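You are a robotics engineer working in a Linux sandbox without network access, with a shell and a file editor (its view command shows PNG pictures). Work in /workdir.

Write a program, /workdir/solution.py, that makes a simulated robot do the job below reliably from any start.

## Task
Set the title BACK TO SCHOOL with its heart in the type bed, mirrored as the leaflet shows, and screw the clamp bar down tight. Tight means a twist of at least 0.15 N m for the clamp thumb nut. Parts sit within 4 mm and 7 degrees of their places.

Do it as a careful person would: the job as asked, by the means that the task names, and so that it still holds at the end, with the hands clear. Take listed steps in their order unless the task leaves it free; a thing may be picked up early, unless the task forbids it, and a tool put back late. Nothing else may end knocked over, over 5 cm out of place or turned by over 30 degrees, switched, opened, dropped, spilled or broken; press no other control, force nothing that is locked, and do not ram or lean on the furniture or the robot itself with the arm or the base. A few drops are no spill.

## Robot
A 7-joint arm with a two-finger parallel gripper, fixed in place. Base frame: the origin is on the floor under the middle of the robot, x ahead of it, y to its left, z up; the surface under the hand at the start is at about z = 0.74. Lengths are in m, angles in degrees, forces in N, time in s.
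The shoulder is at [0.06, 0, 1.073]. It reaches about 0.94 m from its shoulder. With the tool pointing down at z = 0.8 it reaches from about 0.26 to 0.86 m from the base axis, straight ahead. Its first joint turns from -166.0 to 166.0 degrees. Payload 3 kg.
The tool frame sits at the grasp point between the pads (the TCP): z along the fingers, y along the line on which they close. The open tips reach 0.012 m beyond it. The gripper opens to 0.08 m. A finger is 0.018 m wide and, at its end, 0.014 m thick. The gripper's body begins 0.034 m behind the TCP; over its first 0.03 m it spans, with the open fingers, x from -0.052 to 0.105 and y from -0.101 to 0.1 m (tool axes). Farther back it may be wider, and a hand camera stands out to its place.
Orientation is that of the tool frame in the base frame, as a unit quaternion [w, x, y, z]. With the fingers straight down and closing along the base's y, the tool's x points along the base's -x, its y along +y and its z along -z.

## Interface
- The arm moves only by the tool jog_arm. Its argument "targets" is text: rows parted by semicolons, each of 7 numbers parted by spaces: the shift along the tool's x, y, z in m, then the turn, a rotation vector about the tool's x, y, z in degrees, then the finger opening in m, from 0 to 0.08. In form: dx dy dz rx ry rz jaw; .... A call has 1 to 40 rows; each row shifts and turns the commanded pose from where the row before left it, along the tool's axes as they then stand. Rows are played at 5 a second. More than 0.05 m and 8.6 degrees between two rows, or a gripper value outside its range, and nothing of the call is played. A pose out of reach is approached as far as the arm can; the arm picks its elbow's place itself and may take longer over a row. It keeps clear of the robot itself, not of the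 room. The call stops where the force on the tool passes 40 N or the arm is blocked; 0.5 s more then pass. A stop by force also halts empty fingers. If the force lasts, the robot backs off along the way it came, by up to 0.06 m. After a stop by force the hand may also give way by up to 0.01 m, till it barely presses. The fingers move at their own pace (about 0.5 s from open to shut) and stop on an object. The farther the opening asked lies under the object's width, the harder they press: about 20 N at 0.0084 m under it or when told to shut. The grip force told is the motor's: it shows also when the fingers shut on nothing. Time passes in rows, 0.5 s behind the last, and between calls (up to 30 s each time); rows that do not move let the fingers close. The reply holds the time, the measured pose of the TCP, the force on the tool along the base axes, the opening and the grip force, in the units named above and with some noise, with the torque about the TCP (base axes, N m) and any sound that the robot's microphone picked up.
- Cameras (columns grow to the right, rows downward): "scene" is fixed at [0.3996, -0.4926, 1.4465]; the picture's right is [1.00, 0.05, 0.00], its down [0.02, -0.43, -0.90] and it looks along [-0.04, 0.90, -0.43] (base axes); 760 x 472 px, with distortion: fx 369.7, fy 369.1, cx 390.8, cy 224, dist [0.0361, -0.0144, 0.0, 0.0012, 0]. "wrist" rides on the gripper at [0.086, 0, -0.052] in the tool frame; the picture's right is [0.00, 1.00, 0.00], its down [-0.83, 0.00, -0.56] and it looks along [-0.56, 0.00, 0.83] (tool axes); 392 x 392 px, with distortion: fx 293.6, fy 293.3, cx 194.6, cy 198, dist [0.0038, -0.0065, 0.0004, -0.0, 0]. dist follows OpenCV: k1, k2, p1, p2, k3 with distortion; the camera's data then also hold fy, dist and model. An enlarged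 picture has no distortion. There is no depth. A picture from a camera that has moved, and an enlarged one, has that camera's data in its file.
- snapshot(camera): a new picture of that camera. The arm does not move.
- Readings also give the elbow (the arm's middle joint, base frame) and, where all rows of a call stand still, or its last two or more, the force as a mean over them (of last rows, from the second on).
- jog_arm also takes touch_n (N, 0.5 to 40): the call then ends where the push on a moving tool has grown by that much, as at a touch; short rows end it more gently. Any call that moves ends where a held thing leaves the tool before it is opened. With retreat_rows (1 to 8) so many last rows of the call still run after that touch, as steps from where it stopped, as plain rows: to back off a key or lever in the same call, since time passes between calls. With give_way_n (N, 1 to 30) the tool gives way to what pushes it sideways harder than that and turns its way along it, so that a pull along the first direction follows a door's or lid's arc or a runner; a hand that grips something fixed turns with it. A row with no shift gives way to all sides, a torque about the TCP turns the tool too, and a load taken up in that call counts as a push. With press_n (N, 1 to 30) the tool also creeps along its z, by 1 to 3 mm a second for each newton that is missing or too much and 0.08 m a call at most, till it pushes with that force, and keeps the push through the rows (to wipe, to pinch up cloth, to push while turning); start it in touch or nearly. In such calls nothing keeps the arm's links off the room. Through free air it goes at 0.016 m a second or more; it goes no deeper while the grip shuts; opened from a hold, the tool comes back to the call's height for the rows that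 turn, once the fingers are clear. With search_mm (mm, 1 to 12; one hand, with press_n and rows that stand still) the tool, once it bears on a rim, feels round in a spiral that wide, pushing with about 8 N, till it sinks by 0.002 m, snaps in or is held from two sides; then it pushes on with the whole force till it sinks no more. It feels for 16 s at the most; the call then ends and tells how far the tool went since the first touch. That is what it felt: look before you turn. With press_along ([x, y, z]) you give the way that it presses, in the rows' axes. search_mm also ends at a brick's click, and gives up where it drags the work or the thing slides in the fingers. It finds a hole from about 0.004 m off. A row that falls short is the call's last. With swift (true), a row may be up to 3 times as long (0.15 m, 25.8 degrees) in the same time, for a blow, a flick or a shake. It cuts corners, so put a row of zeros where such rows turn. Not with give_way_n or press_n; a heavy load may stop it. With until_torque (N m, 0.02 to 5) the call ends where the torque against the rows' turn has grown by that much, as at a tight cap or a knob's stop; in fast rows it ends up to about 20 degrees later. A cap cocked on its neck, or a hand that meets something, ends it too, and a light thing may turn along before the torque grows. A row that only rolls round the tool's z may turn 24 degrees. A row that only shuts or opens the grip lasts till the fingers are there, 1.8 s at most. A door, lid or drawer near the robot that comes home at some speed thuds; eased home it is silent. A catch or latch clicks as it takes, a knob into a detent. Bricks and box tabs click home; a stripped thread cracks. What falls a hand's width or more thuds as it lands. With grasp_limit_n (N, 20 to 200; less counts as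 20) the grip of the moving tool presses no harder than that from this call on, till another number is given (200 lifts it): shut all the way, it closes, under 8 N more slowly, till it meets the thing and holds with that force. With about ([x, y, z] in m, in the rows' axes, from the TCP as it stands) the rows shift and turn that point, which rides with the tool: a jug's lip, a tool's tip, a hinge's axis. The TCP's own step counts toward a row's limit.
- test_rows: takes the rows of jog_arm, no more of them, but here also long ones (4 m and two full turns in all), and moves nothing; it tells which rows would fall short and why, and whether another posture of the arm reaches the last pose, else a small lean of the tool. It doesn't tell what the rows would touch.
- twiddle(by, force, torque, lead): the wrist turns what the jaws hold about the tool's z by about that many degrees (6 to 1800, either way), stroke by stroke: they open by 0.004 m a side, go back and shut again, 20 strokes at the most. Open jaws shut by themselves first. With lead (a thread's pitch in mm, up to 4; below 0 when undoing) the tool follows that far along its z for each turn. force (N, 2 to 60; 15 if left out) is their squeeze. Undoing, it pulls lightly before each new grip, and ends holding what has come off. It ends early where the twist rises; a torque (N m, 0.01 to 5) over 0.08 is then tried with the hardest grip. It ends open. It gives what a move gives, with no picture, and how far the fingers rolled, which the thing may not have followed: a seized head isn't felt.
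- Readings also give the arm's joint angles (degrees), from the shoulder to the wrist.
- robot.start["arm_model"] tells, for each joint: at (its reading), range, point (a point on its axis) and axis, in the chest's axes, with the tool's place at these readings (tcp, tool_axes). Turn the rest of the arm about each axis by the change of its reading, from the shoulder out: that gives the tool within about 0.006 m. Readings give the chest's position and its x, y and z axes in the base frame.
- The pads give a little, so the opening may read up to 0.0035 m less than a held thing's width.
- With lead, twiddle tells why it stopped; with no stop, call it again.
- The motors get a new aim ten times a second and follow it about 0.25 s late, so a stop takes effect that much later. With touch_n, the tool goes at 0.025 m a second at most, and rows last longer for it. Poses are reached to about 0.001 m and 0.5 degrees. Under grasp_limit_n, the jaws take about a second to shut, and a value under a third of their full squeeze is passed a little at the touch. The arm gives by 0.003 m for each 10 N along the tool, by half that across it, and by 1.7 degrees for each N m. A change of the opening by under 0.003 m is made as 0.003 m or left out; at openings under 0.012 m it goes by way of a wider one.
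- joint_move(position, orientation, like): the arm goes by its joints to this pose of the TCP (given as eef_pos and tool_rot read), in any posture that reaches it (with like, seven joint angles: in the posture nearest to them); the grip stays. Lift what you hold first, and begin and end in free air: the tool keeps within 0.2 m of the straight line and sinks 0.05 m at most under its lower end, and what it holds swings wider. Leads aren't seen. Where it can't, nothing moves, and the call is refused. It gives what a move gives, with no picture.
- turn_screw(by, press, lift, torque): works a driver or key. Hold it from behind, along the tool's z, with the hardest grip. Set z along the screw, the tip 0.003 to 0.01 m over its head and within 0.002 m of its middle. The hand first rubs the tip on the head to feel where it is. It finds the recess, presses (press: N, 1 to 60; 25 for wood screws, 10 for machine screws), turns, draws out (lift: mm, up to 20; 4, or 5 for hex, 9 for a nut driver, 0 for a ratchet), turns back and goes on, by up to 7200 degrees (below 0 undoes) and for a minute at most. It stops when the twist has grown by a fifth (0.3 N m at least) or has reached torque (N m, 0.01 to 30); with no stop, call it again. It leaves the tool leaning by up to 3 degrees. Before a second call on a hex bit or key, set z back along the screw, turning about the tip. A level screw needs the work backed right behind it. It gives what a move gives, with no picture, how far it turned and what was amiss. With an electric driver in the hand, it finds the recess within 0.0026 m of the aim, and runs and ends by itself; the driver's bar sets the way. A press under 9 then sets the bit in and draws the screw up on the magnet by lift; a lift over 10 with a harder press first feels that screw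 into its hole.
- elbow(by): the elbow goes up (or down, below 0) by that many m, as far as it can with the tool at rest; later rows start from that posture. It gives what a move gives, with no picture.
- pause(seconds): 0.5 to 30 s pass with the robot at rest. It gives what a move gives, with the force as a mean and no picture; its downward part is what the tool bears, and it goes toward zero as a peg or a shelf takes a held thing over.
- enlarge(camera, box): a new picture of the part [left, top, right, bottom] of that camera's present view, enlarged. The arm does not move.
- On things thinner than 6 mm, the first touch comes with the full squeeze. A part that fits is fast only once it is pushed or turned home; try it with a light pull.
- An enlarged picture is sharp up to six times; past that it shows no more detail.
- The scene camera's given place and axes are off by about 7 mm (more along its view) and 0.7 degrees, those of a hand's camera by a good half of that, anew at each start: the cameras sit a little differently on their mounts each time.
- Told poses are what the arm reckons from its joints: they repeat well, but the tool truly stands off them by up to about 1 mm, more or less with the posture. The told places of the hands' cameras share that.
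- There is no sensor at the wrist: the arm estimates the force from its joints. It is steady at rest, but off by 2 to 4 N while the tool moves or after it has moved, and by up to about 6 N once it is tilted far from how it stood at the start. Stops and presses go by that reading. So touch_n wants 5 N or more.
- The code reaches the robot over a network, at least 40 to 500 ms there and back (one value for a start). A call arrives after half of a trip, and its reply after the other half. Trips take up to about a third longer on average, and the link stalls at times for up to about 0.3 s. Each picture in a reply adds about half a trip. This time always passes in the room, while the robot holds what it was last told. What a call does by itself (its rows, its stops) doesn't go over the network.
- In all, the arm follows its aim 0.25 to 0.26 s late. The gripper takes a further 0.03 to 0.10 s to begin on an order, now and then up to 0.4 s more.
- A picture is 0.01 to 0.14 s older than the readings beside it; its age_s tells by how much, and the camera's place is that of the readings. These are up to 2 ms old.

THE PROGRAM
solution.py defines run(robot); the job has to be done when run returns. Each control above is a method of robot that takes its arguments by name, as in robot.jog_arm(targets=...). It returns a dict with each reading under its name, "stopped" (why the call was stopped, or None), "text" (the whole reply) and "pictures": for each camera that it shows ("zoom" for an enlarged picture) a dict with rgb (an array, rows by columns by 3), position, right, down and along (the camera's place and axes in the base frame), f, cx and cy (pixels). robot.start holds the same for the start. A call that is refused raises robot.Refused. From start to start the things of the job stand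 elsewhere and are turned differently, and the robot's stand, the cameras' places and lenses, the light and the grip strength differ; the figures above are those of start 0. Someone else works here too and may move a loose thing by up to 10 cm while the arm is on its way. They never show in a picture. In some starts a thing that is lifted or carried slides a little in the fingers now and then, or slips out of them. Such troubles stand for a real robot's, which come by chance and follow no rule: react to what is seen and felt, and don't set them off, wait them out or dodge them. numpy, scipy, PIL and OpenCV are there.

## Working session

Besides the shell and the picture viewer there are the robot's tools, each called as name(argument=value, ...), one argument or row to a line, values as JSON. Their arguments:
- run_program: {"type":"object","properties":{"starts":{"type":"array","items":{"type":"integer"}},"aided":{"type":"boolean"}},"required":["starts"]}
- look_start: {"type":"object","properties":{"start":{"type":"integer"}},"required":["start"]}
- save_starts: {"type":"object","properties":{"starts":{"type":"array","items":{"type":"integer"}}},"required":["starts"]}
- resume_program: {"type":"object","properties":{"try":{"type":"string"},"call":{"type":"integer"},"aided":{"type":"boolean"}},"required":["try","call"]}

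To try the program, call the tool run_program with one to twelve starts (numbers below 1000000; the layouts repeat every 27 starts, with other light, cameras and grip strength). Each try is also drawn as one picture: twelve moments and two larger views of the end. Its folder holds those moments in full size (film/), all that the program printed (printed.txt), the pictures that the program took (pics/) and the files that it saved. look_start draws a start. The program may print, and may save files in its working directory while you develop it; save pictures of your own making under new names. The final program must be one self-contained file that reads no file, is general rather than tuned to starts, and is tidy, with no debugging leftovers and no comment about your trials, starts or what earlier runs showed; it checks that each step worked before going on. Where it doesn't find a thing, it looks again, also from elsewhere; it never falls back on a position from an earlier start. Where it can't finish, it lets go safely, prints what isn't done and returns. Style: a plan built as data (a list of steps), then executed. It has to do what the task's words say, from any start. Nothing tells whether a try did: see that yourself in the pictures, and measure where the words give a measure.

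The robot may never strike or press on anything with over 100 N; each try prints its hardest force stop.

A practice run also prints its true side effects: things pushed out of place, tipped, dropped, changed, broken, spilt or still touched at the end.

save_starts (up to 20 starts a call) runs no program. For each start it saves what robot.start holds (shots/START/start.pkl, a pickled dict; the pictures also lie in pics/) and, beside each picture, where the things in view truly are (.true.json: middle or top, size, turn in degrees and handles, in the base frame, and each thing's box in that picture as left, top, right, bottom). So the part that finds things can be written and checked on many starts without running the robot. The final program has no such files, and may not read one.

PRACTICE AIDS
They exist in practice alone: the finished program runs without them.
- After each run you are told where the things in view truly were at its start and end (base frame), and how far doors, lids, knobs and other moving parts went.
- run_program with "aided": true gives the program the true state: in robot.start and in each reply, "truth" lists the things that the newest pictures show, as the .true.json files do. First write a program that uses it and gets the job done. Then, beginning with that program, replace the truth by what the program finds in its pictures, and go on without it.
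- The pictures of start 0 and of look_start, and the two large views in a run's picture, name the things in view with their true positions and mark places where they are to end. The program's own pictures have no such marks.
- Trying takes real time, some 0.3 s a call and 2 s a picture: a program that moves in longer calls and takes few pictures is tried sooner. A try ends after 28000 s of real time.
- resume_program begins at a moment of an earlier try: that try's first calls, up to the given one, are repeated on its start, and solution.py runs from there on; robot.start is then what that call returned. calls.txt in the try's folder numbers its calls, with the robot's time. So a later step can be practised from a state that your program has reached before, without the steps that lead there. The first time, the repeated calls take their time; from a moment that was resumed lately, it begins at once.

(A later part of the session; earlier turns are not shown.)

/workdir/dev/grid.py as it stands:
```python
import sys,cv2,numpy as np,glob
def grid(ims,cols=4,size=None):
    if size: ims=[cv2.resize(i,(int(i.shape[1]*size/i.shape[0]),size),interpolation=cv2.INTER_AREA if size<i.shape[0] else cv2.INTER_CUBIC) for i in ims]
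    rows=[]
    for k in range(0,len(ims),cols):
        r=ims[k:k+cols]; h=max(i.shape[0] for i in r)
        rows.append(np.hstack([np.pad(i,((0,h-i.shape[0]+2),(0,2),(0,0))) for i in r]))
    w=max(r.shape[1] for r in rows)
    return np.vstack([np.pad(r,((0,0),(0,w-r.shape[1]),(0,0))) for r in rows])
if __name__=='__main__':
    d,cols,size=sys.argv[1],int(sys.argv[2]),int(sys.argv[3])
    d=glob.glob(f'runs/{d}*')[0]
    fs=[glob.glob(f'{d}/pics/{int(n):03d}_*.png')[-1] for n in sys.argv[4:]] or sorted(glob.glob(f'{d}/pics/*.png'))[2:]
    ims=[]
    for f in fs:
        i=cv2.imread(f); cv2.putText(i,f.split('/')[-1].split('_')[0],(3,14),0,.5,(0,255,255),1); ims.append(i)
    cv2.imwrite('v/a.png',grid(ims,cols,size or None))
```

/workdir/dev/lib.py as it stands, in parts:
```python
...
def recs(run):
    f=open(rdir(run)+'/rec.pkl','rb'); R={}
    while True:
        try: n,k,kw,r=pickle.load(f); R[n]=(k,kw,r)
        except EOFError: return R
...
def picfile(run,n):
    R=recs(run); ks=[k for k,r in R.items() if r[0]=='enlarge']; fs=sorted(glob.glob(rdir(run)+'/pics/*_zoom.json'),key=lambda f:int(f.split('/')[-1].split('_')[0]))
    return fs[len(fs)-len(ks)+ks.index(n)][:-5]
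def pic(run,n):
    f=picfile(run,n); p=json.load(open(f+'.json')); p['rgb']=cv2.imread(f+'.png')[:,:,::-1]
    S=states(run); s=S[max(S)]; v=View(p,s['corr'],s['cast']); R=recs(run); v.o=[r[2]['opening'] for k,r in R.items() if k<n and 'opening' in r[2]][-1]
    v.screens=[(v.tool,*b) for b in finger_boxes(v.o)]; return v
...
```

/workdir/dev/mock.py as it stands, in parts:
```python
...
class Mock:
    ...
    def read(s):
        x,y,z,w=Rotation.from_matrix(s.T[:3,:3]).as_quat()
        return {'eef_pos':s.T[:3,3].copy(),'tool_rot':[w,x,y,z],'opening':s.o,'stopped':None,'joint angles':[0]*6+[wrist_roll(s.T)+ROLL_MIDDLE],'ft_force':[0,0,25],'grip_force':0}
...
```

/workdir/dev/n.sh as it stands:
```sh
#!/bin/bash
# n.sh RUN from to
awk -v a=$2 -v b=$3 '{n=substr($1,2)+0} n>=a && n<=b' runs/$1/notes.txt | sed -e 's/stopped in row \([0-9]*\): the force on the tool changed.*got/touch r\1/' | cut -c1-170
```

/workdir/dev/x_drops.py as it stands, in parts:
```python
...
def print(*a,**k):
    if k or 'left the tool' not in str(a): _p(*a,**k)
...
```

View /workdir/v/a.png

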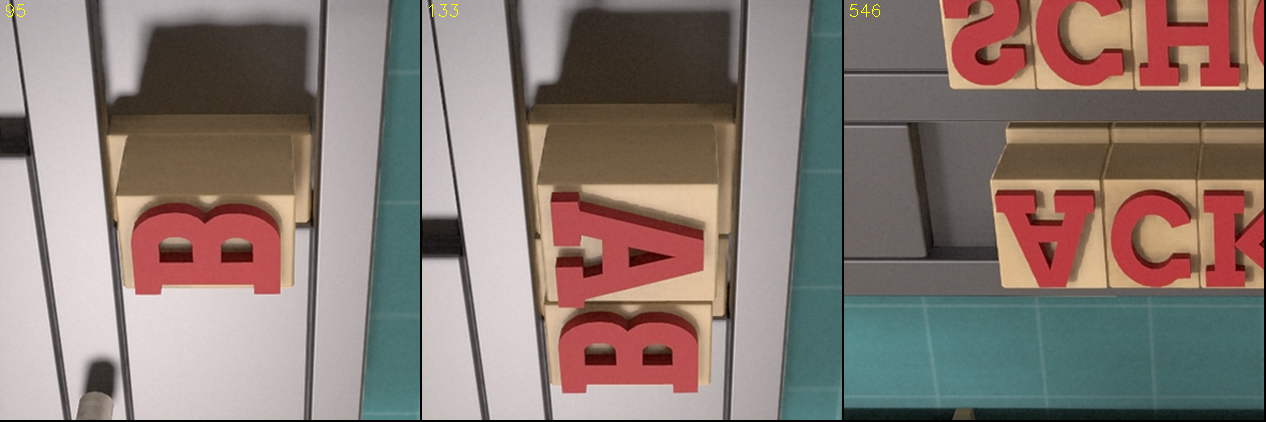

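```bash
cd /workdir && cat > dev/track.py <<'E'
# track.py RUN name : prints when a thing's truth changed
exec(open('dev/lib.py').read())
R=recs(sys.argv[1]); last={}
for n,(k,kw,r) in R.items():
    for t in r.get('truth') or []:
        nm=t.get('name') or t.get('id')
        if sys.argv[2] not in nm: continue
        p=np.array(t.get('middle') or t.get('top'))
        if nm not in last or norm(p-last[nm])>.002:
            print(n,k,nm,(p*1e3).round(1),{a:b for a,b in t.items() if a in('turn','size','tilt','lean')}); last[nm]=p
E
python3 - <<'E'
exec(open('/workdir/dev/lib.py').read())
R=recs('046_start1000')
print(R[546][2].get('truth'))
E
python3 dev/track.py 046_start1000 _b
```

```text
[{'name': 'steel type bed', 'centre': [0.442, 0.513, 0.761], 'size': [0.25, 0.092, 0.03], 'yaw': -45.0, 'tilt': 0, 'foot_top_z': [0.746, 0.776]}, {'name': 'letter b type block', 'centre': [0.572, 0.406, 0.754], 'size': [0.016, 0.03, 0.023], 'yaw': -137.0, 'tilt': 90, 'foot_top_z': [0.746, 0.762]}, {'name': 'letter a type block', 'centre': [0.485, 0.5, 0.769], 'size': [0.02, 0.03, 0.023], 'yaw': -45.0, 'tilt': 0, 'foot_top_z': [0.757, 0.78]}, {'name': 'letter c type block', 'centre': [0.449, 0.476, 0.769], 'size': [0.018, 0.03, 0.023], 'yaw': -45.0, 'tilt': 0, 'foot_top_z': [0.757, 0.78]}, {'name': 'letter k type block', 'centre': [0.458, 0.527, 0.769], 'size': [0.02, 0.03, 0.023], 'yaw': -45.0, 'tilt': 0, 'foot_top_z': [0.757, 0.78]}, {'name': 'heart type block', 'centre': [0.443, 0.542, 0.769], 'size': [0.022, 0.03, 0.023], 'yaw': -45.0, 'tilt': 0, 'foot_top_z': [0.757, 0.78]}, {'name': 'letter t type block', 'centre': [0.429, 0.556, 0.769], 'size': [0.018, 0.03, 0.023], 'yaw': -45.0, 'tilt': 0, 'foot_top_z': [0.757, 0.78]}, {'name': 'letter o type block', 'centre': [0.409, 0.517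, 0.769], 'size': [0.019, 0.03, 0.023], 'yaw': -45.0, 'tilt': 0, 'foot_top_z': [0.757, 0.78]}, {'name': 'letter s type block', 'centre': [0.461, 0.464, 0.769], 'size': [0.016, 0.03, 0.023], 'yaw': -45.0, 'tilt': 0, 'foot_top_z': [0.757, 0.78]}, {'name': 'letter c type block', 'centre': [0.471, 0.513, 0.769], 'size': [0.018, 0.03, 0.023], 'yaw': -45.0, 'tilt': 0, 'foot_top_z': [0.757, 0.78]}, {'name': 'letter h type block', 'centre': [0.436, 0.49, 0.769], 'size': [0.02, 0.03, 0.023], 'yaw': -45.0, 'tilt': 0, 'foot_top_z': [0.757, 0.78]}, {'name': 'letter o type block', 'centre': [0.416, 0.569, 0.769], 'size': [0.019, 0.03, 0.023], 'yaw': -45.0, 'tilt': 0, 'foot_top_z': [0.757, 0.78]}, {'name': 'letter o type block', 'centre': [0.422, 0.503, 0.769], 'size': [0.019, 0.03, 0.023], 'yaw': -45.0, 'tilt': 0, 'foot_top_z': [0.757, 0.78]}, {'name': 'letter l type block', 'centre': [0.395, 0.53, 0.769], 'size': [0.016, 0.03, 0.023], 'yaw': -45.0, 'tilt': 0, 'foot_top_z': [0.757, 0.78]}, {'name': 'black clamp bar', 'centre': [0.509, 0.58, 0.759], 'size': [0.24, 0.016, 0.013], 'yaw': -45.0, 'tilt': 0, 'foot_top_z': [0.753, 0.766]}, {'name': 'clamp thumb nut', 'centre': [0.538, 0.606, 0.751], 'size': [0.022, 0.022, 0.011], 'yaw': -24.0, 'tilt': 0, 'foot_top_z': [0.746, 0.757]}]
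```

```bash
cd /workdir && cat > dev/track.py <<'E'
# track.py RUN name : prints when a thing's truth changed
exec(open('dev/lib.py').read())
R=recs(sys.argv[1]); last=None; seen=None
for n,(k,kw,r) in R.items():
    T=[t for t in r.get('truth') or [] if sys.argv[2] in t['name']]
    if T:
        t=T[0]; p=np.array(t['centre'])
        if last is None or norm(p-last)>.002: print(seen,'->',n,t['name'],t['centre'],t['yaw'],t['tilt'],t['foot_top_z']); last=p
        seen=n
E
python3 dev/track.py 046_start1000 "letter b"; python3 dev/track.py 046_start1000 "letter s";  python3 dev/track.py 046_start1000 "letter h"; ls runs/046_start1000
```

```text
None -> 1 letter b type block [0.414, 0.776, 0.758] 74.0 0 [0.746, 0.769]
60 -> 61 letter b type block [0.415, 0.775, 0.792] 75.0 1 [0.78, 0.804]
62 -> 63 letter b type block [0.227, 0.666, 0.773] 45.0 1 [0.761, 0.785]
63 -> 64 letter b type block [0.227, 0.666, 0.758] 45.0 1 [0.746, 0.77]
75 -> 76 letter b type block [0.227, 0.667, 0.793] 45.0 0 [0.782, 0.805]
77 -> 78 letter b type block [0.498, 0.487, 0.797] -45.0 0 [0.785, 0.809]
80 -> 81 letter b type block [0.498, 0.487, 0.776] -45.0 1 [0.764, 0.787]
89 -> 90 letter b type block [0.498, 0.486, 0.769] -45.0 1 [0.757, 0.781]
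296 -> 297 letter b type block [0.497, 0.488, 0.803] -45.0 0 [0.791, 0.814]
298 -> 299 letter b type block [0.572, 0.406, 0.795] -31.0 65 [0.781, 0.81]
299 -> 300 letter b type block [0.572, 0.405, 0.785] -31.0 65 [0.771, 0.8]
300 -> 301 letter b type block [0.556, 0.422, 0.754] -137.0 90 [0.746, 0.762]
480 -> 481 letter b type block [0.555, 0.423, 0.789] 18.0 90 [0.781, 0.798]
482 -> 483 letter b type block [0.58, 0.397, 0.775] -50.0 35 [0.761, 0.79]
483 -> 484 letter b type block [0.58, 0.397, 0.76] -50.0 35 [0.746, 0.774]
484 -> 485 letter b type block [0.573, 0.405, 0.754] -137.0 90 [0.746, 0.762]
496 -> 497 letter b type block [0.572, 0.407, 0.79] 60.0 90 [0.781, 0.798]
498 -> 499 letter b type block [0.579, 0.397, 0.776] -50.0 35 [0.762, 0.79]
499 -> 500 letter b type block [0.579, 0.397, 0.76] -50.0 35 [0.746, 0.774]
500 -> 501 letter b type block [0.572, 0.406, 0.754] -137.0 90 [0.746, 0.762]
563 -> 564 letter b type block [0.571, 0.407, 0.789] -152.0 90 [0.781, 0.797]
565 -> 566 letter b type block [0.622, 0.355, 0.776] -50.0 35 [0.762, 0.79]
566 -> 567 letter b type block [0.622, 0.355, 0.76] -50.0 35 [0.746, 0.774]
567 -> 568 letter b type block [0.615, 0.363, 0.754] -137.0 90 [0.746, 0.762]
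585 -> 586 letter b type block [0.611, 0.368, 0.786] 46.0 90 [0.778, 0.794]
587 -> 588 letter b type block [0.607, 0.369, 0.775] -49.0 20 [0.761, 0.789]
588 -> 589 letter b type block [0.608, 0.368, 0.76] -50.0 20 [0.746, 0.773]
589 -> 590 letter b type block [0.611, 0.365, 0.758] -50.0 0 [0.746, 0.769]
601 -> 602 letter b type block [0.611, 0.364, 0.793] -50.0 0 [0.781, 0.804]
603 -> 604 letter b type block [0.498, 0.487, 0.798] -45.0 0 [0.786, 0.81]
606 -> 607 letter b type block [0.499, 0.487, 0.781] -45.0 1 [0.769, 0.793]
607 -> 608 letter b type block [0.499, 0.486, 0.815] -45.0 1 [0.803, 0.827]
609 -> 610 letter b type block [0.579, 0.397, 0.772] -45.0 1 [0.76, 0.783]
610 -> 611 letter b type block [0.579, 0.397, 0.758] -45.0 1 [0.746, 0.77]
638 -> 639 letter b type block [0.579, 0.398, 0.793] -45.0 0 [0.781, 0.805]
640 -> 641 letter b type block [0.497, 0.488, 0.799] -45.0 0 [0.787, 0.811]
643 -> 644 letter b type block [0.498, 0.487, 0.781] -45.0 1 [0.77, 0.793]
644 -> 645 letter b type block [0.498, 0.487, 0.816] -45.0 1 [0.805, 0.828]
646 -> 647 letter b type block [0.579, 0.397, 0.773] -45.0 1 [0.761, 0.784]
647 -> 648 letter b type block [0.579, 0.397, 0.758] -45.0 1 [0.746, 0.77]
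675 -> 676 letter b type block [0.579, 0.397, 0.793] -45.0 0 [0.781, 0.804]
677 -> 678 letter b type block [0.498, 0.488, 0.798] -45.0 0 [0.786, 0.81]
680 -> 681 letter b type block [0.498, 0.487, 0.781] -45.0 1 [0.769, 0.793]
681 -> 682 letter b type block [0.499, 0.487, 0.815] -45.0 1 [0.804, 0.827]
683 -> 684 letter b type block [0.58, 0.397, 0.772] -45.0 1 [0.76, 0.784]
684 -> 685 letter b type block [0.579, 0.397, 0.758] -45.0 1 [0.746, 0.77]
712 -> 713 letter b type block [0.58, 0.397, 0.793] -45.0 0 [0.781, 0.804]
714 -> 715 letter b type block [0.497, 0.488, 0.799] -45.0 0 [0.787, 0.81]
717 -> 718 letter b type block [0.497, 0.488, 0.781] -45.0 1 [0.769, 0.793]
718 -> 719 letter b type block [0.498, 0.487, 0.815] -45.0 1 [0.803, 0.827]
720 -> 721 letter b type block [0.579, 0.397, 0.772] -45.0 1 [0.76, 0.784]
721 -> 722 letter b type block [0.578, 0.397, 0.758] -45.0 1 [0.746, 0.77]
749 -> 750 letter b type block [0.579, 0.397, 0.792] -45.0 0 [0.781, 0.804]
751 -> 752 letter b type block [0.498, 0.488, 0.799] -45.0 0 [0.787, 0.81]
754 -> 755 letter b type block [0.499, 0.486, 0.78] -45.0 1 [0.768, 0.792]
755 -> 756 letter b type block [0.499, 0.486, 0.815] -45.0 1 [0.803, 0.827]
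757 -> 758 letter b type block [0.579, 0.397, 0.771] -45.0 1 [0.759, 0.783]
758 -> 759 letter b type block [0.579, 0.398, 0.758] -45.0 1 [0.746, 0.77]
786 -> 787 letter b type block [0.58, 0.398, 0.793] -45.0 0 [0.782, 0.805]
788 -> 789 letter b type block [0.498, 0.487, 0.798] -45.0 0 [0.787, 0.81]
791 -> 792 letter b type block [0.498, 0.487, 0.782] -45.0 0 [0.77, 0.793]
792 -> 793 letter b type block [0.499, 0.487, 0.816] -45.0 0 [0.805, 0.828]
794 -> 795 letter b type block [0.579, 0.397, 0.771] -45.0 1 [0.76, 0.783]
795 -> 796 letter b type block [0.579, 0.397, 0.758] -45.0 1 [0.746, 0.77]
None -> 1 letter s type block [0.63, 0.422, 0.758] -54.0 0 [0.746, 0.769]
279 -> 280 letter s type block [0.63, 0.423, 0.793] -54.0 0 [0.781, 0.805]
281 -> 282 letter s type block [0.513, 0.467, 0.771] 172.0 90 [0.763, 0.778]
295 -> 296 letter s type block [0.515, 0.463, 0.771] 113.0 91 [0.763, 0.779]
296 -> 297 letter s type block [0.512, 0.465, 0.805] 114.0 91 [0.797, 0.813]
298 -> 299 letter s type block [0.58, 0.395, 0.771] -55.0 27 [0.755, 0.787]
299 -> 300 letter s type block [0.58, 0.394, 0.761] -55.0 27 [0.746, 0.777]
300 -> 301 letter s type block [0.583, 0.387, 0.758] -57.0 0 [0.746, 0.769]
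311 -> 312 letter s type block [0.585, 0.387, 0.758] -57.0 0 [0.746, 0.769]
312 -> 313 letter s type block [0.584, 0.387, 0.793] -57.0 0 [0.781, 0.804]
314 -> 315 letter s type block [0.459, 0.466, 0.799] -45.0 0 [0.787, 0.81]
317 -> 318 letter s type block [0.46, 0.466, 0.776] -45.0 1 [0.764, 0.788]
320 -> 321 letter s type block [0.46, 0.466, 0.77] -45.0 1 [0.758, 0.781]
321 -> 322 letter s type block [0.461, 0.464, 0.77] -45.0 1 [0.758, 0.781]
None -> 1 letter h type block [0.767, 0.357, 0.758] -119.0 0 [0.746, 0.769]
372 -> 373 letter h type block [0.768, 0.357, 0.793] -119.0 0 [0.782, 0.805]
374 -> 375 letter h type block [0.491, 0.465, 0.775] -58.0 0 [0.763, 0.786]
392 -> 393 letter h type block [0.49, 0.467, 0.777] -45.0 10 [0.763, 0.791]
393 -> 394 letter h type block [0.492, 0.462, 0.81] -45.0 10 [0.796, 0.824]
395 -> 396 letter h type block [0.407, 0.37, 0.769] -42.0 2 [0.757, 0.781]
396 -> 397 letter h type block [0.408, 0.37, 0.752] -42.0 2 [0.74, 0.765]
408 -> 409 letter h type block [0.408, 0.37, 0.787] -42.0 0 [0.775, 0.798]
410 -> 411 letter h type block [0.433, 0.491, 0.798] -45.0 0 [0.787, 0.81]
413 -> 414 letter h type block [0.434, 0.491, 0.777] -45.0 1 [0.765, 0.788]
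414 -> 415 letter h type block [0.434, 0.491, 0.773] -45.0 1 [0.761, 0.785]
415 -> 416 letter h type block [0.434, 0.491, 0.779] -45.0 1 [0.767, 0.791]
417 -> 418 letter h type block [0.434, 0.491, 0.777] -45.0 1 [0.765, 0.788]
423 -> 424 letter h type block [0.434, 0.491, 0.77] -45.0 1 [0.758, 0.782]
424 -> 425 letter h type block [0.436, 0.489, 0.77] -45.0 1 [0.758, 0.782]
calls.txt
film
film.png
notes.txt
pics
printed.txt
rec.pkl
solution.py
states.pkl
```

```bash
cd /workdir; for s in 1015 1020 1009; do echo == $s; n=$(grep DROP runs/046_start$s/notes.txt | tail -1 | cut -d' ' -f1 | tr -d '#'); bash dev/n.sh 046_start$s $n $((n+40)); done; python3 dev/track.py 046_start1015 "letter h"; python3 dev/track.py 046_start1020 "letter h";  python3 dev/track.py 046_start1009 "nut"; cat dev/g.py
```

```text
== 1015
#392 DROP H [11. -9. 56.]
#403 identify O@[781.9 213.3 759. ] yaw 28.3 tilt 1.0 m 0.88
#410 identify E@[228.9 626.  758.7] yaw -45.1 tilt 0.7 m 0.85
#411 identify N@[274.7 672.  758.7] yaw -45.3 tilt 0.8 m 0.86
#412 identify O@[197.9 589.3 762.5] yaw 164.1 tilt 1.2 m 0.87
#416 identify L@[478.8 692.1 757.8] yaw -24.1 tilt 0.7 m 0.86
#417 identify nut@[503.7 637.3 749.9] yaw -150.1 tilt 0.4 m 0.91
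#421 identify nut@[632.3 509.2 750.7] yaw -120.1 tilt 0.6 m 0.90
#424 steel [np.float64(0.79), np.float64(0.36), np.float64(0.3), np.float64(0.78)] bed@[441.7 344.8 761. ] yaw -98.6 tilt 0.0 m 0.79
#424 steel [np.float64(0.72), np.float64(0.68), np.float64(0.55), np.float64(0.66), np.float64(0.67), np.float64(0.64), np.float64(0.52), np.float64(0.68), np.float64(0.5
#424 PRINT set H in the short pocket: the H is nowhere to be seen
== 1020
#358 DROP H [32. -1. 56.]
#369 identify O@[626.2 285.1 757.6] yaw 102.0 tilt 0.4 m 0.89
#373 identify nut@[348.1 623.2 751.5] yaw 0.0 tilt 0.3 m 0.91
#377 identify N@[204.5 741.6 757.5] yaw -45.4 tilt 0.7 m 0.88
#378 identify E@[158.4 695.6 758.3] yaw -45.1 tilt 0.4 m 0.87
#379 identify O@[266.2 669.2 756.9] yaw 158.9 tilt 0.8 m 0.88
#383 identify L@[419.6 658.2 757.1] yaw 141.6 tilt 0.4 m 0.87
#387 identify nut@[615.9 471.4 750.3] yaw -60.0 tilt 0.7 m 0.91
#390 steel [np.float64(0.82), np.float64(0.63), np.float64(0.63), np.float64(0.82)] bed@[340.3 430.2 759.9] yaw -38.9 tilt 5.5 m 0.82
#390 steel [np.float64(0.82), np.float64(0.78), np.float64(0.61), np.float64(0.69), np.float64(0.71), np.float64(0.68), np.float64(0.59), np.float64(0.78), np.float64(0.6
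#390 PRINT set H in the short pocket: the H is nowhere to be seen
#397 identify O@[626.2 285.8 757.1] yaw 101.9 tilt 0.7 m 0.89
== 1009
#799 DROP nut [-36.  13.  62.]
#816 identify E@[228.8 625.  757.8] yaw -45.1 tilt 0.5 m 0.85
#817 identify N@[274.6 671.3 757.5] yaw -45.2 tilt 0.7 m 0.86
#826 steel [np.float64(0.8), np.float64(0.81)] bed@[503.  304.  759.1] yaw 82.3 tilt 1.3 m 0.81
#826 PRINT start the left nut: the nut is nowhere to be seen
#839 identify N@[275.3 672.6 757.8] yaw -44.6 tilt 1.7 m 0.88
None -> 1 letter h type block [0.703, 0.272, 0.758] 98.0 0 [0.746, 0.769]
388 -> 389 letter h type block [0.703, 0.272, 0.793] 99.0 0 [0.781, 0.805]
390 -> 391 letter h type block [0.466, 0.321, 0.79] -121.0 2 [0.778, 0.802]
None -> 1 letter h type block [0.519, 0.406, 0.758] -151.0 0 [0.746, 0.769]
354 -> 355 letter h type block [0.519, 0.406, 0.793] -151.0 0 [0.781, 0.804]
356 -> 357 letter h type block [0.373, 0.401, 0.782] 51.0 56 [0.767, 0.797]
None -> 1 clamp thumb nut [0.469, 0.654, 0.751] 105.0 0 [0.746, 0.757]
778 -> 779 clamp thumb nut [0.469, 0.654, 0.786] 105.0 0 [0.781, 0.792]
780 -> 781 clamp thumb nut [0.48, 0.41, 0.768] 121.0 1 [0.763, 0.774]
795 -> 796 clamp thumb nut [0.48, 0.41, 0.803] 121.0 1 [0.798, 0.809]
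797 -> 798 clamp thumb nut [0.483, 0.338, 0.784] 141.0 1 [0.779, 0.79]
"""g.py RUN cols size calls... -> v/a.png"""
exec(open('dev/lib.py').read())
run=sys.argv[1]; ims=[]
for n in map(int,sys.argv[4:]):
    im=cv2.resize((255*(cv2.imread(picfile(run,n)+'.png')/255.)**.75).astype('u1'),(int(sys.argv[3]),)*2,interpolation=cv2.INTER_CUBIC); cv2.putText(im,str(n),(4,16),0,.55,(0,255,255),1); ims.append(im)
cv2.imwrite('v/a.png',grid(ims,int(sys.argv[2])))
```

```bash
cd /workdir && cat > dev/gm.py <<'E'
"""gm.py cols size RUN:call ... -> v/a.png (call = first picture at or after)"""
exec(open('dev/lib.py').read())
ims=[]
for a in sys.argv[3:]:
    run,n=a.split(':'); n=min(k for k,r in recs(run).items() if r[0]=='enlarge' and k>=int(n))
    im=cv2.resize((255*(cv2.imread(picfile(run,n)+'.png')/255.)**.75).astype('u1'),(int(sys.argv[2]),)*2,interpolation=cv2.INTER_CUBIC); cv2.putText(im,f'{run[-4:]}:{n}',(4,16),0,.55,(0,255,255),1); ims.append(im)
cv2.imwrite('v/a.png',grid(ims,int(sys.argv[1])))
E
python3 dev/gm.py 3 620 046_start1015:393 046_start1020:359 046_start1009:800
```

```text
(no output)
```

View /workdir/v/a.png

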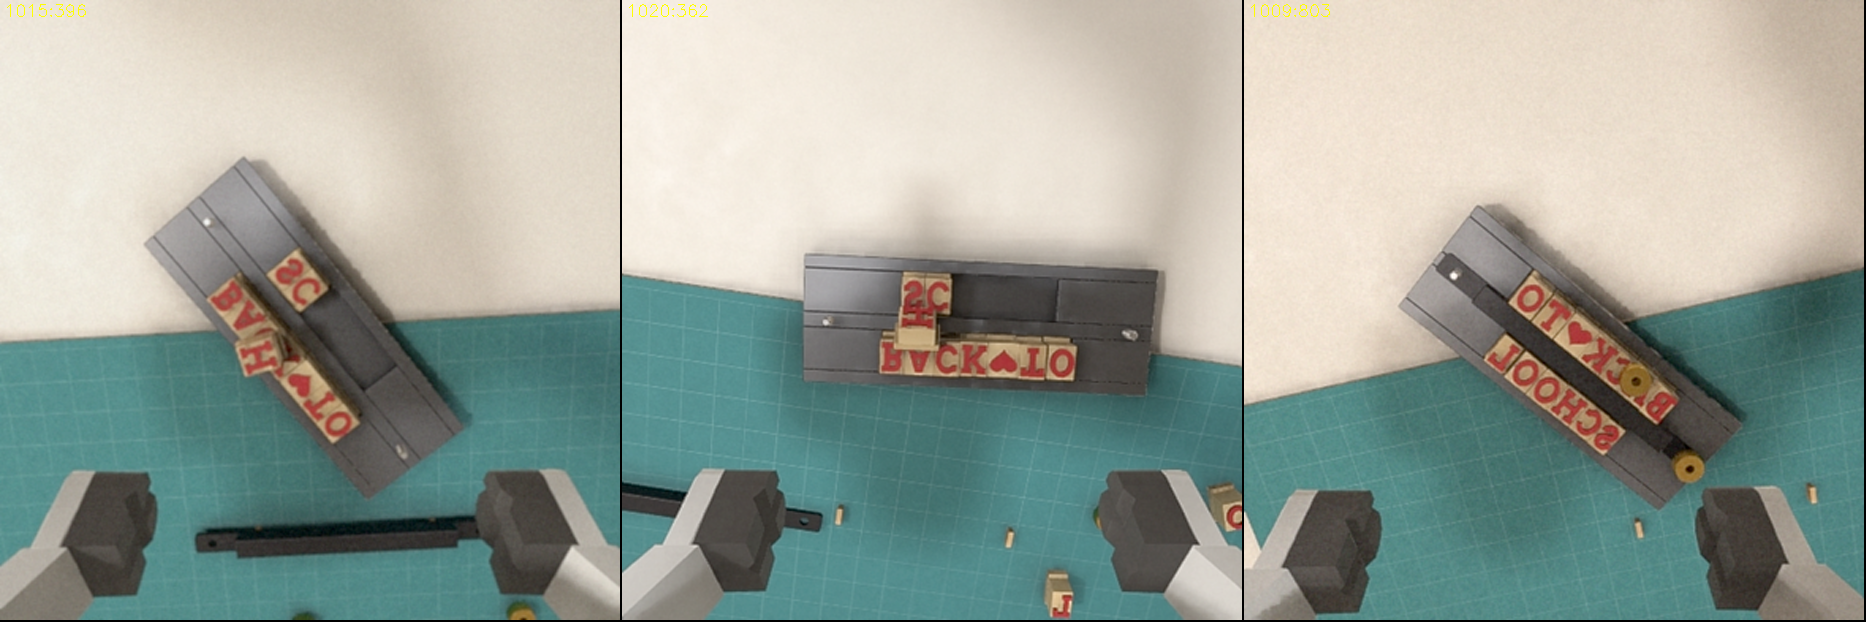

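```bash
cd /workdir && cat src/30_vision.py | sed -n 1,175p
```

```text
# --------------------------------------------------------------------------------------
# Pictures, and fitting a shape's edges to them
# --------------------------------------------------------------------------------------


class View:
    """An undistorted picture with the pose of the camera that took it."""

    def __init__(self, picture, correction=np.eye(4), cast=0.0):
        self.rgb = np.asarray(picture["rgb"])
        self.size = np.array(self.rgb.shape[1::-1])
        self.f = picture["f"]
        self.centre = np.array([picture["cx"], picture["cy"]]) - 0.5
        u, _, v = np.linalg.svd(np.array([picture[k] for k in ("right", "down", "along")]).T)
        self.told = pose_of(picture["position"], u @ v)
        self.pose = self.told @ correction
        self.tool = self.told @ inv(CAMERA_MOUNT)
        self.smooth = cv2.GaussianBlur(self.rgb.astype(np.float32), (0, 0), 0.7)
        logs = np.log(self.smooth + 8)
        self.redness = logs[..., 0] - logs[..., 1]
        self.warmth = logs[..., 1] - logs[..., 2] + 0.12 * (logs[..., 1] - np.log(200)) - cast
        self.red = self.redness > 0.58
        self.teal = (self.redness < -0.15) & (self.smooth[..., 1] > 30)
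        self.brass = (self.warmth > 0.62) & ~self.red
        self.wood = (self.warmth > 0.21) & ~self.red & ~self.brass
        self.warm = self.red | self.brass | self.wood
        self.glare = self.smooth[..., 1] > max(190, 0.93 * self.smooth[..., 1].max())
        self.screens = []  # boxes (pose, low, high) that hide whatever lies behind them

    def behind(self, boxes):
        """The same view with more screens."""
        view = copy.copy(self)
        view.screens = self.screens + boxes
        return view

    @property
    def eye(self):
        return self.pose[:3, 3]

    def project(self, points):
        local = (np.asarray(points, float) - self.eye) @ self.pose[:3, :3]
        return local[..., :2] / np.maximum(local[..., 2:], 1e-3) * self.f + self.centre

    def onto_plane(self, pixels, point, normal=Z):
        flat = (np.asarray(pixels, float) - self.centre) / self.f
        rays = flat @ self.pose[:3, :2].T + self.pose[:3, 2]
        return self.eye + rays * (np.dot(point - self.eye, normal) / (rays @ normal))[..., None]

    def frames(self, points):
        pixels = self.project(points)
        return ((pixels >= 3) & (pixels < self.size - 3)).all(1)

    def shows(self, points):
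        points = np.atleast_2d(points)
        shown = self.frames(points)
        for pose, low, high in self.screens:
            back = inv(pose)
            shown &= ~behind_box(apply(back, points), apply(back, self.eye), low, high)
        return shown

    def outline(self, boxes):
        """The mask of the pixels that these boxes cover."""
        mask = np.zeros(self.rgb.shape[:2], np.uint8)
        for pose, low, high in boxes:
            pixels = np.clip(self.project(apply(pose, box_corners(low, high))), -2e4, 2e4)
            cv2.fillConvexPoly(mask, cv2.convexHull(np.round(pixels).astype(np.int32)), 1)
        return mask > 0

    def scale(self, point):
        """Pixels per metre at a point."""
        return self.f / max(0.02, np.dot(point - self.eye, self.pose[:3, 2]))


def sample(image, pixels):
    pixels = pixels.astype(np.float32)
    return cv2.remap(image, pixels[..., 0], pixels[..., 1], cv2.INTER_LINEAR, borderMode=cv2.BORDER_REPLICATE)


def blobs(mask, least=1):
    """The pixels (column, row) of each connected part of a mask, largest first."""
    count, labels, stats, _ = cv2.connectedComponentsWithStats(mask.astype(np.uint8))
    order = sorted(range(1, count), key=lambda k: -stats[k, cv2.CC_STAT_AREA])
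    return [np.argwhere(labels == k)[:, ::-1] for k in order if stats[k, cv2.CC_STAT_AREA] >= least]


class EdgeSearch:
    """What a view shows near one kind of a shape's lines: colour steps, dark grooves or the borders of red."""

    KINDS = ("edges", "grooves", "borders")

    def __init__(self, view, shape, pose, reach, kind):
        points, tangents = getattr(shape, kind)(apply(inv(pose), view.eye))
        shown = view.shows(apply(pose, points))
        self.view, self.points = view, points[shown]
        if not shown.any():
            return
        world = apply(pose, self.points)
        self.scales = view.f / ((world - view.eye) @ view.pose[:3, 2])
        self.pixels = view.project(world)
        along = unit(view.project(world + 1e-4 * tangents[shown] @ pose[:3, :3].T) - self.pixels)
        self.across = along[:, ::-1] * [1, -1]
        half = int(np.clip(reach * np.median(self.scales), 3, 80)) + 4
        offsets = np.arange(-half, half + 1.0)
        line = self.pixels[:, None] + self.across[:, None] * offsets[:, None]
        colours = np.mean([sample(view.smooth, line + k * along[:, None]) for k in (-3, -1.5, 0, 1.5, 3)], axis=0)
        if kind == "grooves":
            width = max(0.8, 0.3 * MM * np.median(self.scales))
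            step = np.maximum(0, np.diff(gaussian_filter1d(colours.sum(2), width), 2) * (1 + width**2))
        else:
            step = norm(colours[:, 2:] - colours[:, :-2], axis=2)
        before, here, after = step[:, :-2], step[:, 1:-1], step[:, 2:]
        peak = (here >= before) & (here > after) & (here > 0.2 * maximum_filter1d(here, 11))
        if kind == "borders":
            redness = sample(view.redness, line)
            inside, outside = redness[:, 4:], redness[:, :-4]
            peak &= (inside > 0.45) & (outside < 0.6) & (inside > outside + 0.15)
        faint = 2.0 + 0.03 * colours.mean(axis=(1, 2))[:, None]
        strength = np.where(peak, here**2 / (here**2 + faint**2) * np.minimum(here / (8 * faint), 1) ** 0.5, 0)
        at = offsets[2:-2] + 0.5 * (before - after) / np.where(peak, before - 2 * here + after, -1e9)
        best = np.argsort(-strength, axis=1)[:, :8]
        self.strength = np.take_along_axis(strength, best, 1)
        self.at = np.take_along_axis(at, best, 1)

    def offsets(self, pose):
        return ((self.view.project(apply(pose, self.points)) - self.pixels) * self.across).sum(1)

    def match(self, pose, spread):
        """For each sample: how far off its edge lies, in pixels, and how surely there is one."""
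        gaps = self.at - self.offsets(pose)[:, None]
        width = np.maximum(spread * self.scales, 0.8)[:, None]
        weights = self.strength * np.exp(-0.5 * (gaps / width) ** 2)
        total = weights.sum(1)
        return (weights * gaps).sum(1) / (total + 1e-9), total / (total + 0.12)

    def slopes(self, pose):
        here = self.offsets(pose)
        return np.column_stack([(self.offsets(pose @ nudge) - here) / 1e-5 for nudge in NUDGES])


NUDGES = [from_twist(1e-5 * row) for row in np.eye(6)]


def fit_edges(views, shape, pose, doubt, spreads):
    """Moves a shape from a guessed pose until its edges lie on those in the views.

    doubt tells how far off the guess may be (mm along, then degrees about, the shape's axes);
    spreads tells, round by round, how far from its edge a sample may lie (mm).
    Returns the pose and the share of the shape's edges that the views bear out.
    """
    guess = pose
    stiffness = np.diag(1 / np.r_[np.multiply(doubt[:3], MM), np.radians(doubt[3:])] ** 2)
    support = 0.0
    for spread in np.multiply(spreads, MM):
        searches = [EdgeSearch(view, shape, pose, 3 * spread, kind) for view in views for kind in EdgeSearch.KINDS]
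        searches = [search for search in searches if len(search.points)]
        if sum(len(search.points) for search in searches) < 20:
            return pose, 0.0
        slopes = [search.slopes(pose) for search in searches]
        for _ in range(5):
            matrix, pull, sureness = stiffness.copy(), stiffness @ to_twist(inv(pose) @ guess), []
            for search, slope in zip(searches, slopes):
                gap, sure = search.match(pose, spread)
                weight = sure / np.maximum(spread * search.scales, 1.0) ** 2
                matrix += slope.T @ (slope * weight[:, None])
                pull += slope.T @ (gap * weight)
                sureness.append(sure)
            pose = pose @ from_twist(np.linalg.solve(matrix, pull))
            support = float(np.concatenate(sureness).mean())
    return pose, support


def best_fit(views, shape, guesses, doubt, spreads):
    return max((fit_edges(views, shape, guess, doubt, spreads) for guess in guesses), key=lambda fit: fit[1])
```

```bash
cd /workdir; python3 dev/track.py 046_start1007 "letter h"; n=$(grep DROP runs/046_start1007/notes.txt | tail -1 | cut -d' ' -f1 | tr -d '#'); bash dev/n.sh 046_start1007 $n $((n+130)) | grep -v "steel" | cut -c1-130
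```

```text
None -> 1 letter h type block [0.578, 0.151, 0.752] 103.0 0 [0.74, 0.763]
361 -> 362 letter h type block [0.578, 0.151, 0.786] 103.0 0 [0.775, 0.798]
363 -> 364 letter h type block [0.406, 0.231, 0.75] 135.0 90 [0.74, 0.76]
#365 DROP H [ 10. -21.  53.]
#376 identify O@[755.1 166.  760.4] yaw 134.6 tilt 0.9 m 0.89
#383 identify E@[265.  659.  758.3] yaw -45.2 tilt 0.4 m 0.85
#384 identify N@[311.  705.2 757.4] yaw -45.4 tilt 0.6 m 0.84
#385 identify O@[267.6 583.5 761.2] yaw 133.6 tilt 0.8 m 0.88
#392 identify L@[664.  511.3 758.7] yaw 112.5 tilt 0.1 m 0.85
#393 identify nut@[697.5 389.3 747.9] yaw -119.9 tilt 2.1 m 0.92
#394 identify nut@[682.6 559.9 750.9] yaw 120.0 tilt 0.9 m 0.90
#397 PRINT set H in the short pocket: the H is nowhere to be seen
#404 identify O@[756.5 167.2 757.1] yaw 134.8 tilt 0.8 m 0.87
#408 identify L@[406.2 229.5 741.8] yaw 90.5 tilt 46.7 m 0.38
#412 identify N@[311.2 706.4 757.3] yaw -44.8 tilt 1.5 m 0.86
#413 identify E@[265.  660.4 758. ] yaw -44.9 tilt 1.5 m 0.86
#414 identify O@[267.8 585.3 758.4] yaw 134.3 tilt 0.7 m 0.82
#421 identify L@[664.8 512.4 757. ] yaw 112.9 tilt 1.8 m 0.82
#422 identify nut@[696.3 390.  751.1] yaw 30.1 tilt 0.5 m 0.92
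#423 identify nut@[683.3 560.3 750.4] yaw 150.0 tilt 0.9 m 0.91
#430 identify H@[405.4 230.1 748.9] yaw -108.2 tilt 92.5 m 0.87 unread
#431 grasp False [-8.17  0.   21.85] [ 0.71  0.01 -0.71] 0.036 0.4648
#433 gone H@[405.3 229.5 750.6] yaw -108.2 tilt 92.5 m 0.87 unread
#434 identify L@[405.5 230.  752. ] yaw 79.1 tilt 93.8 m 0.71 unread
#438 grasp False [ 7.33  0.   22.08] [ 0.71  0.01 -0.71] 0.036 0.4657
#440 gone L@[405.5 230.  752. ] yaw 79.1 tilt 93.8 m 0.71 unread
#441 identify L@[404.4 231.8 749.3] yaw 94.2 tilt 43.0 m 0.36
#451 identify K@[405.2 230.1 749.6] yaw 70.8 tilt 93.1 m 0.86 unread
#452 grasp False [ 7.22  0.   22.17] [ 0.71  0.02 -0.71] 0.036 0.4657
#454 gone K@[405.2 229.7 750.5] yaw 70.8 tilt 93.1 m 0.86 unread
#455 identify L@[405.3 230.1 749.6] yaw 90.7 tilt 87.7 m 0.55 unread
#465 identify K@[404.9 230.  749.6] yaw 70.4 tilt 93.0 m 0.87 unread
#466 grasp False [ 7.21  0.   22.18] [ 0.71  0.02 -0.71] 0.036 0.4655
#468 gone K@[404.8 229.6 750.4] yaw 70.4 tilt 93.0 m 0.87 unread
#469 identify L@[404.2 229.9 742. ] yaw 91.6 tilt 50.0 m 0.36
#479 identify K@[405.1 230.  749.7] yaw 65.5 tilt 92.9 m 0.88 unread
#480 grasp False [ 7.19  0.   22.19] [ 0.71  0.02 -0.71] 0.036 0.466
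#482 gone K@[405.1 229.7 750.5] yaw 65.5 tilt 92.9 m 0.88 unread
#483 identify L@[404.6 231.7 749.3] yaw 94.0 tilt 43.5 m 0.36
#493 identify K@[405.2 229.9 749.6] yaw 69.1 tilt 92.9 m 0.88 unread
#494 grasp False [ 7.19  0.   22.2 ] [ 0.71  0.02 -0.71] 0.036 0.4655
```

```bash
cd /workdir && cat > dev/masks.py <<'E'
"""masks.py RUN calls.. -> v/a.png : picture over its colour classes"""
exec(open('dev/lib.py').read())
a=[];b=[]
for n in sys.argv[2:]:
    n=min(k for k,r in recs(sys.argv[1]).items() if r[0]=='enlarge' and k>=int(n))
    v=pic(sys.argv[1],n); im=(255*(v.rgb[:,:,::-1]/255.)**.75).astype('u1').copy(); cv2.putText(im,str(n),(4,16),0,.55,(0,255,255),1); a.append(im)
    m=np.zeros_like(im); m[v.wood]=(120,170,200); m[v.red]=(0,0,255); m[v.brass]=(0,255,255); m[v.teal&~v.warm]=(80,60,0); b.append(m)
cv2.imwrite('v/a.png',grid(a+b,len(a)))
E
python3 dev/masks.py 046_start1007 366 430 433 434
```

```text
(no output)
```

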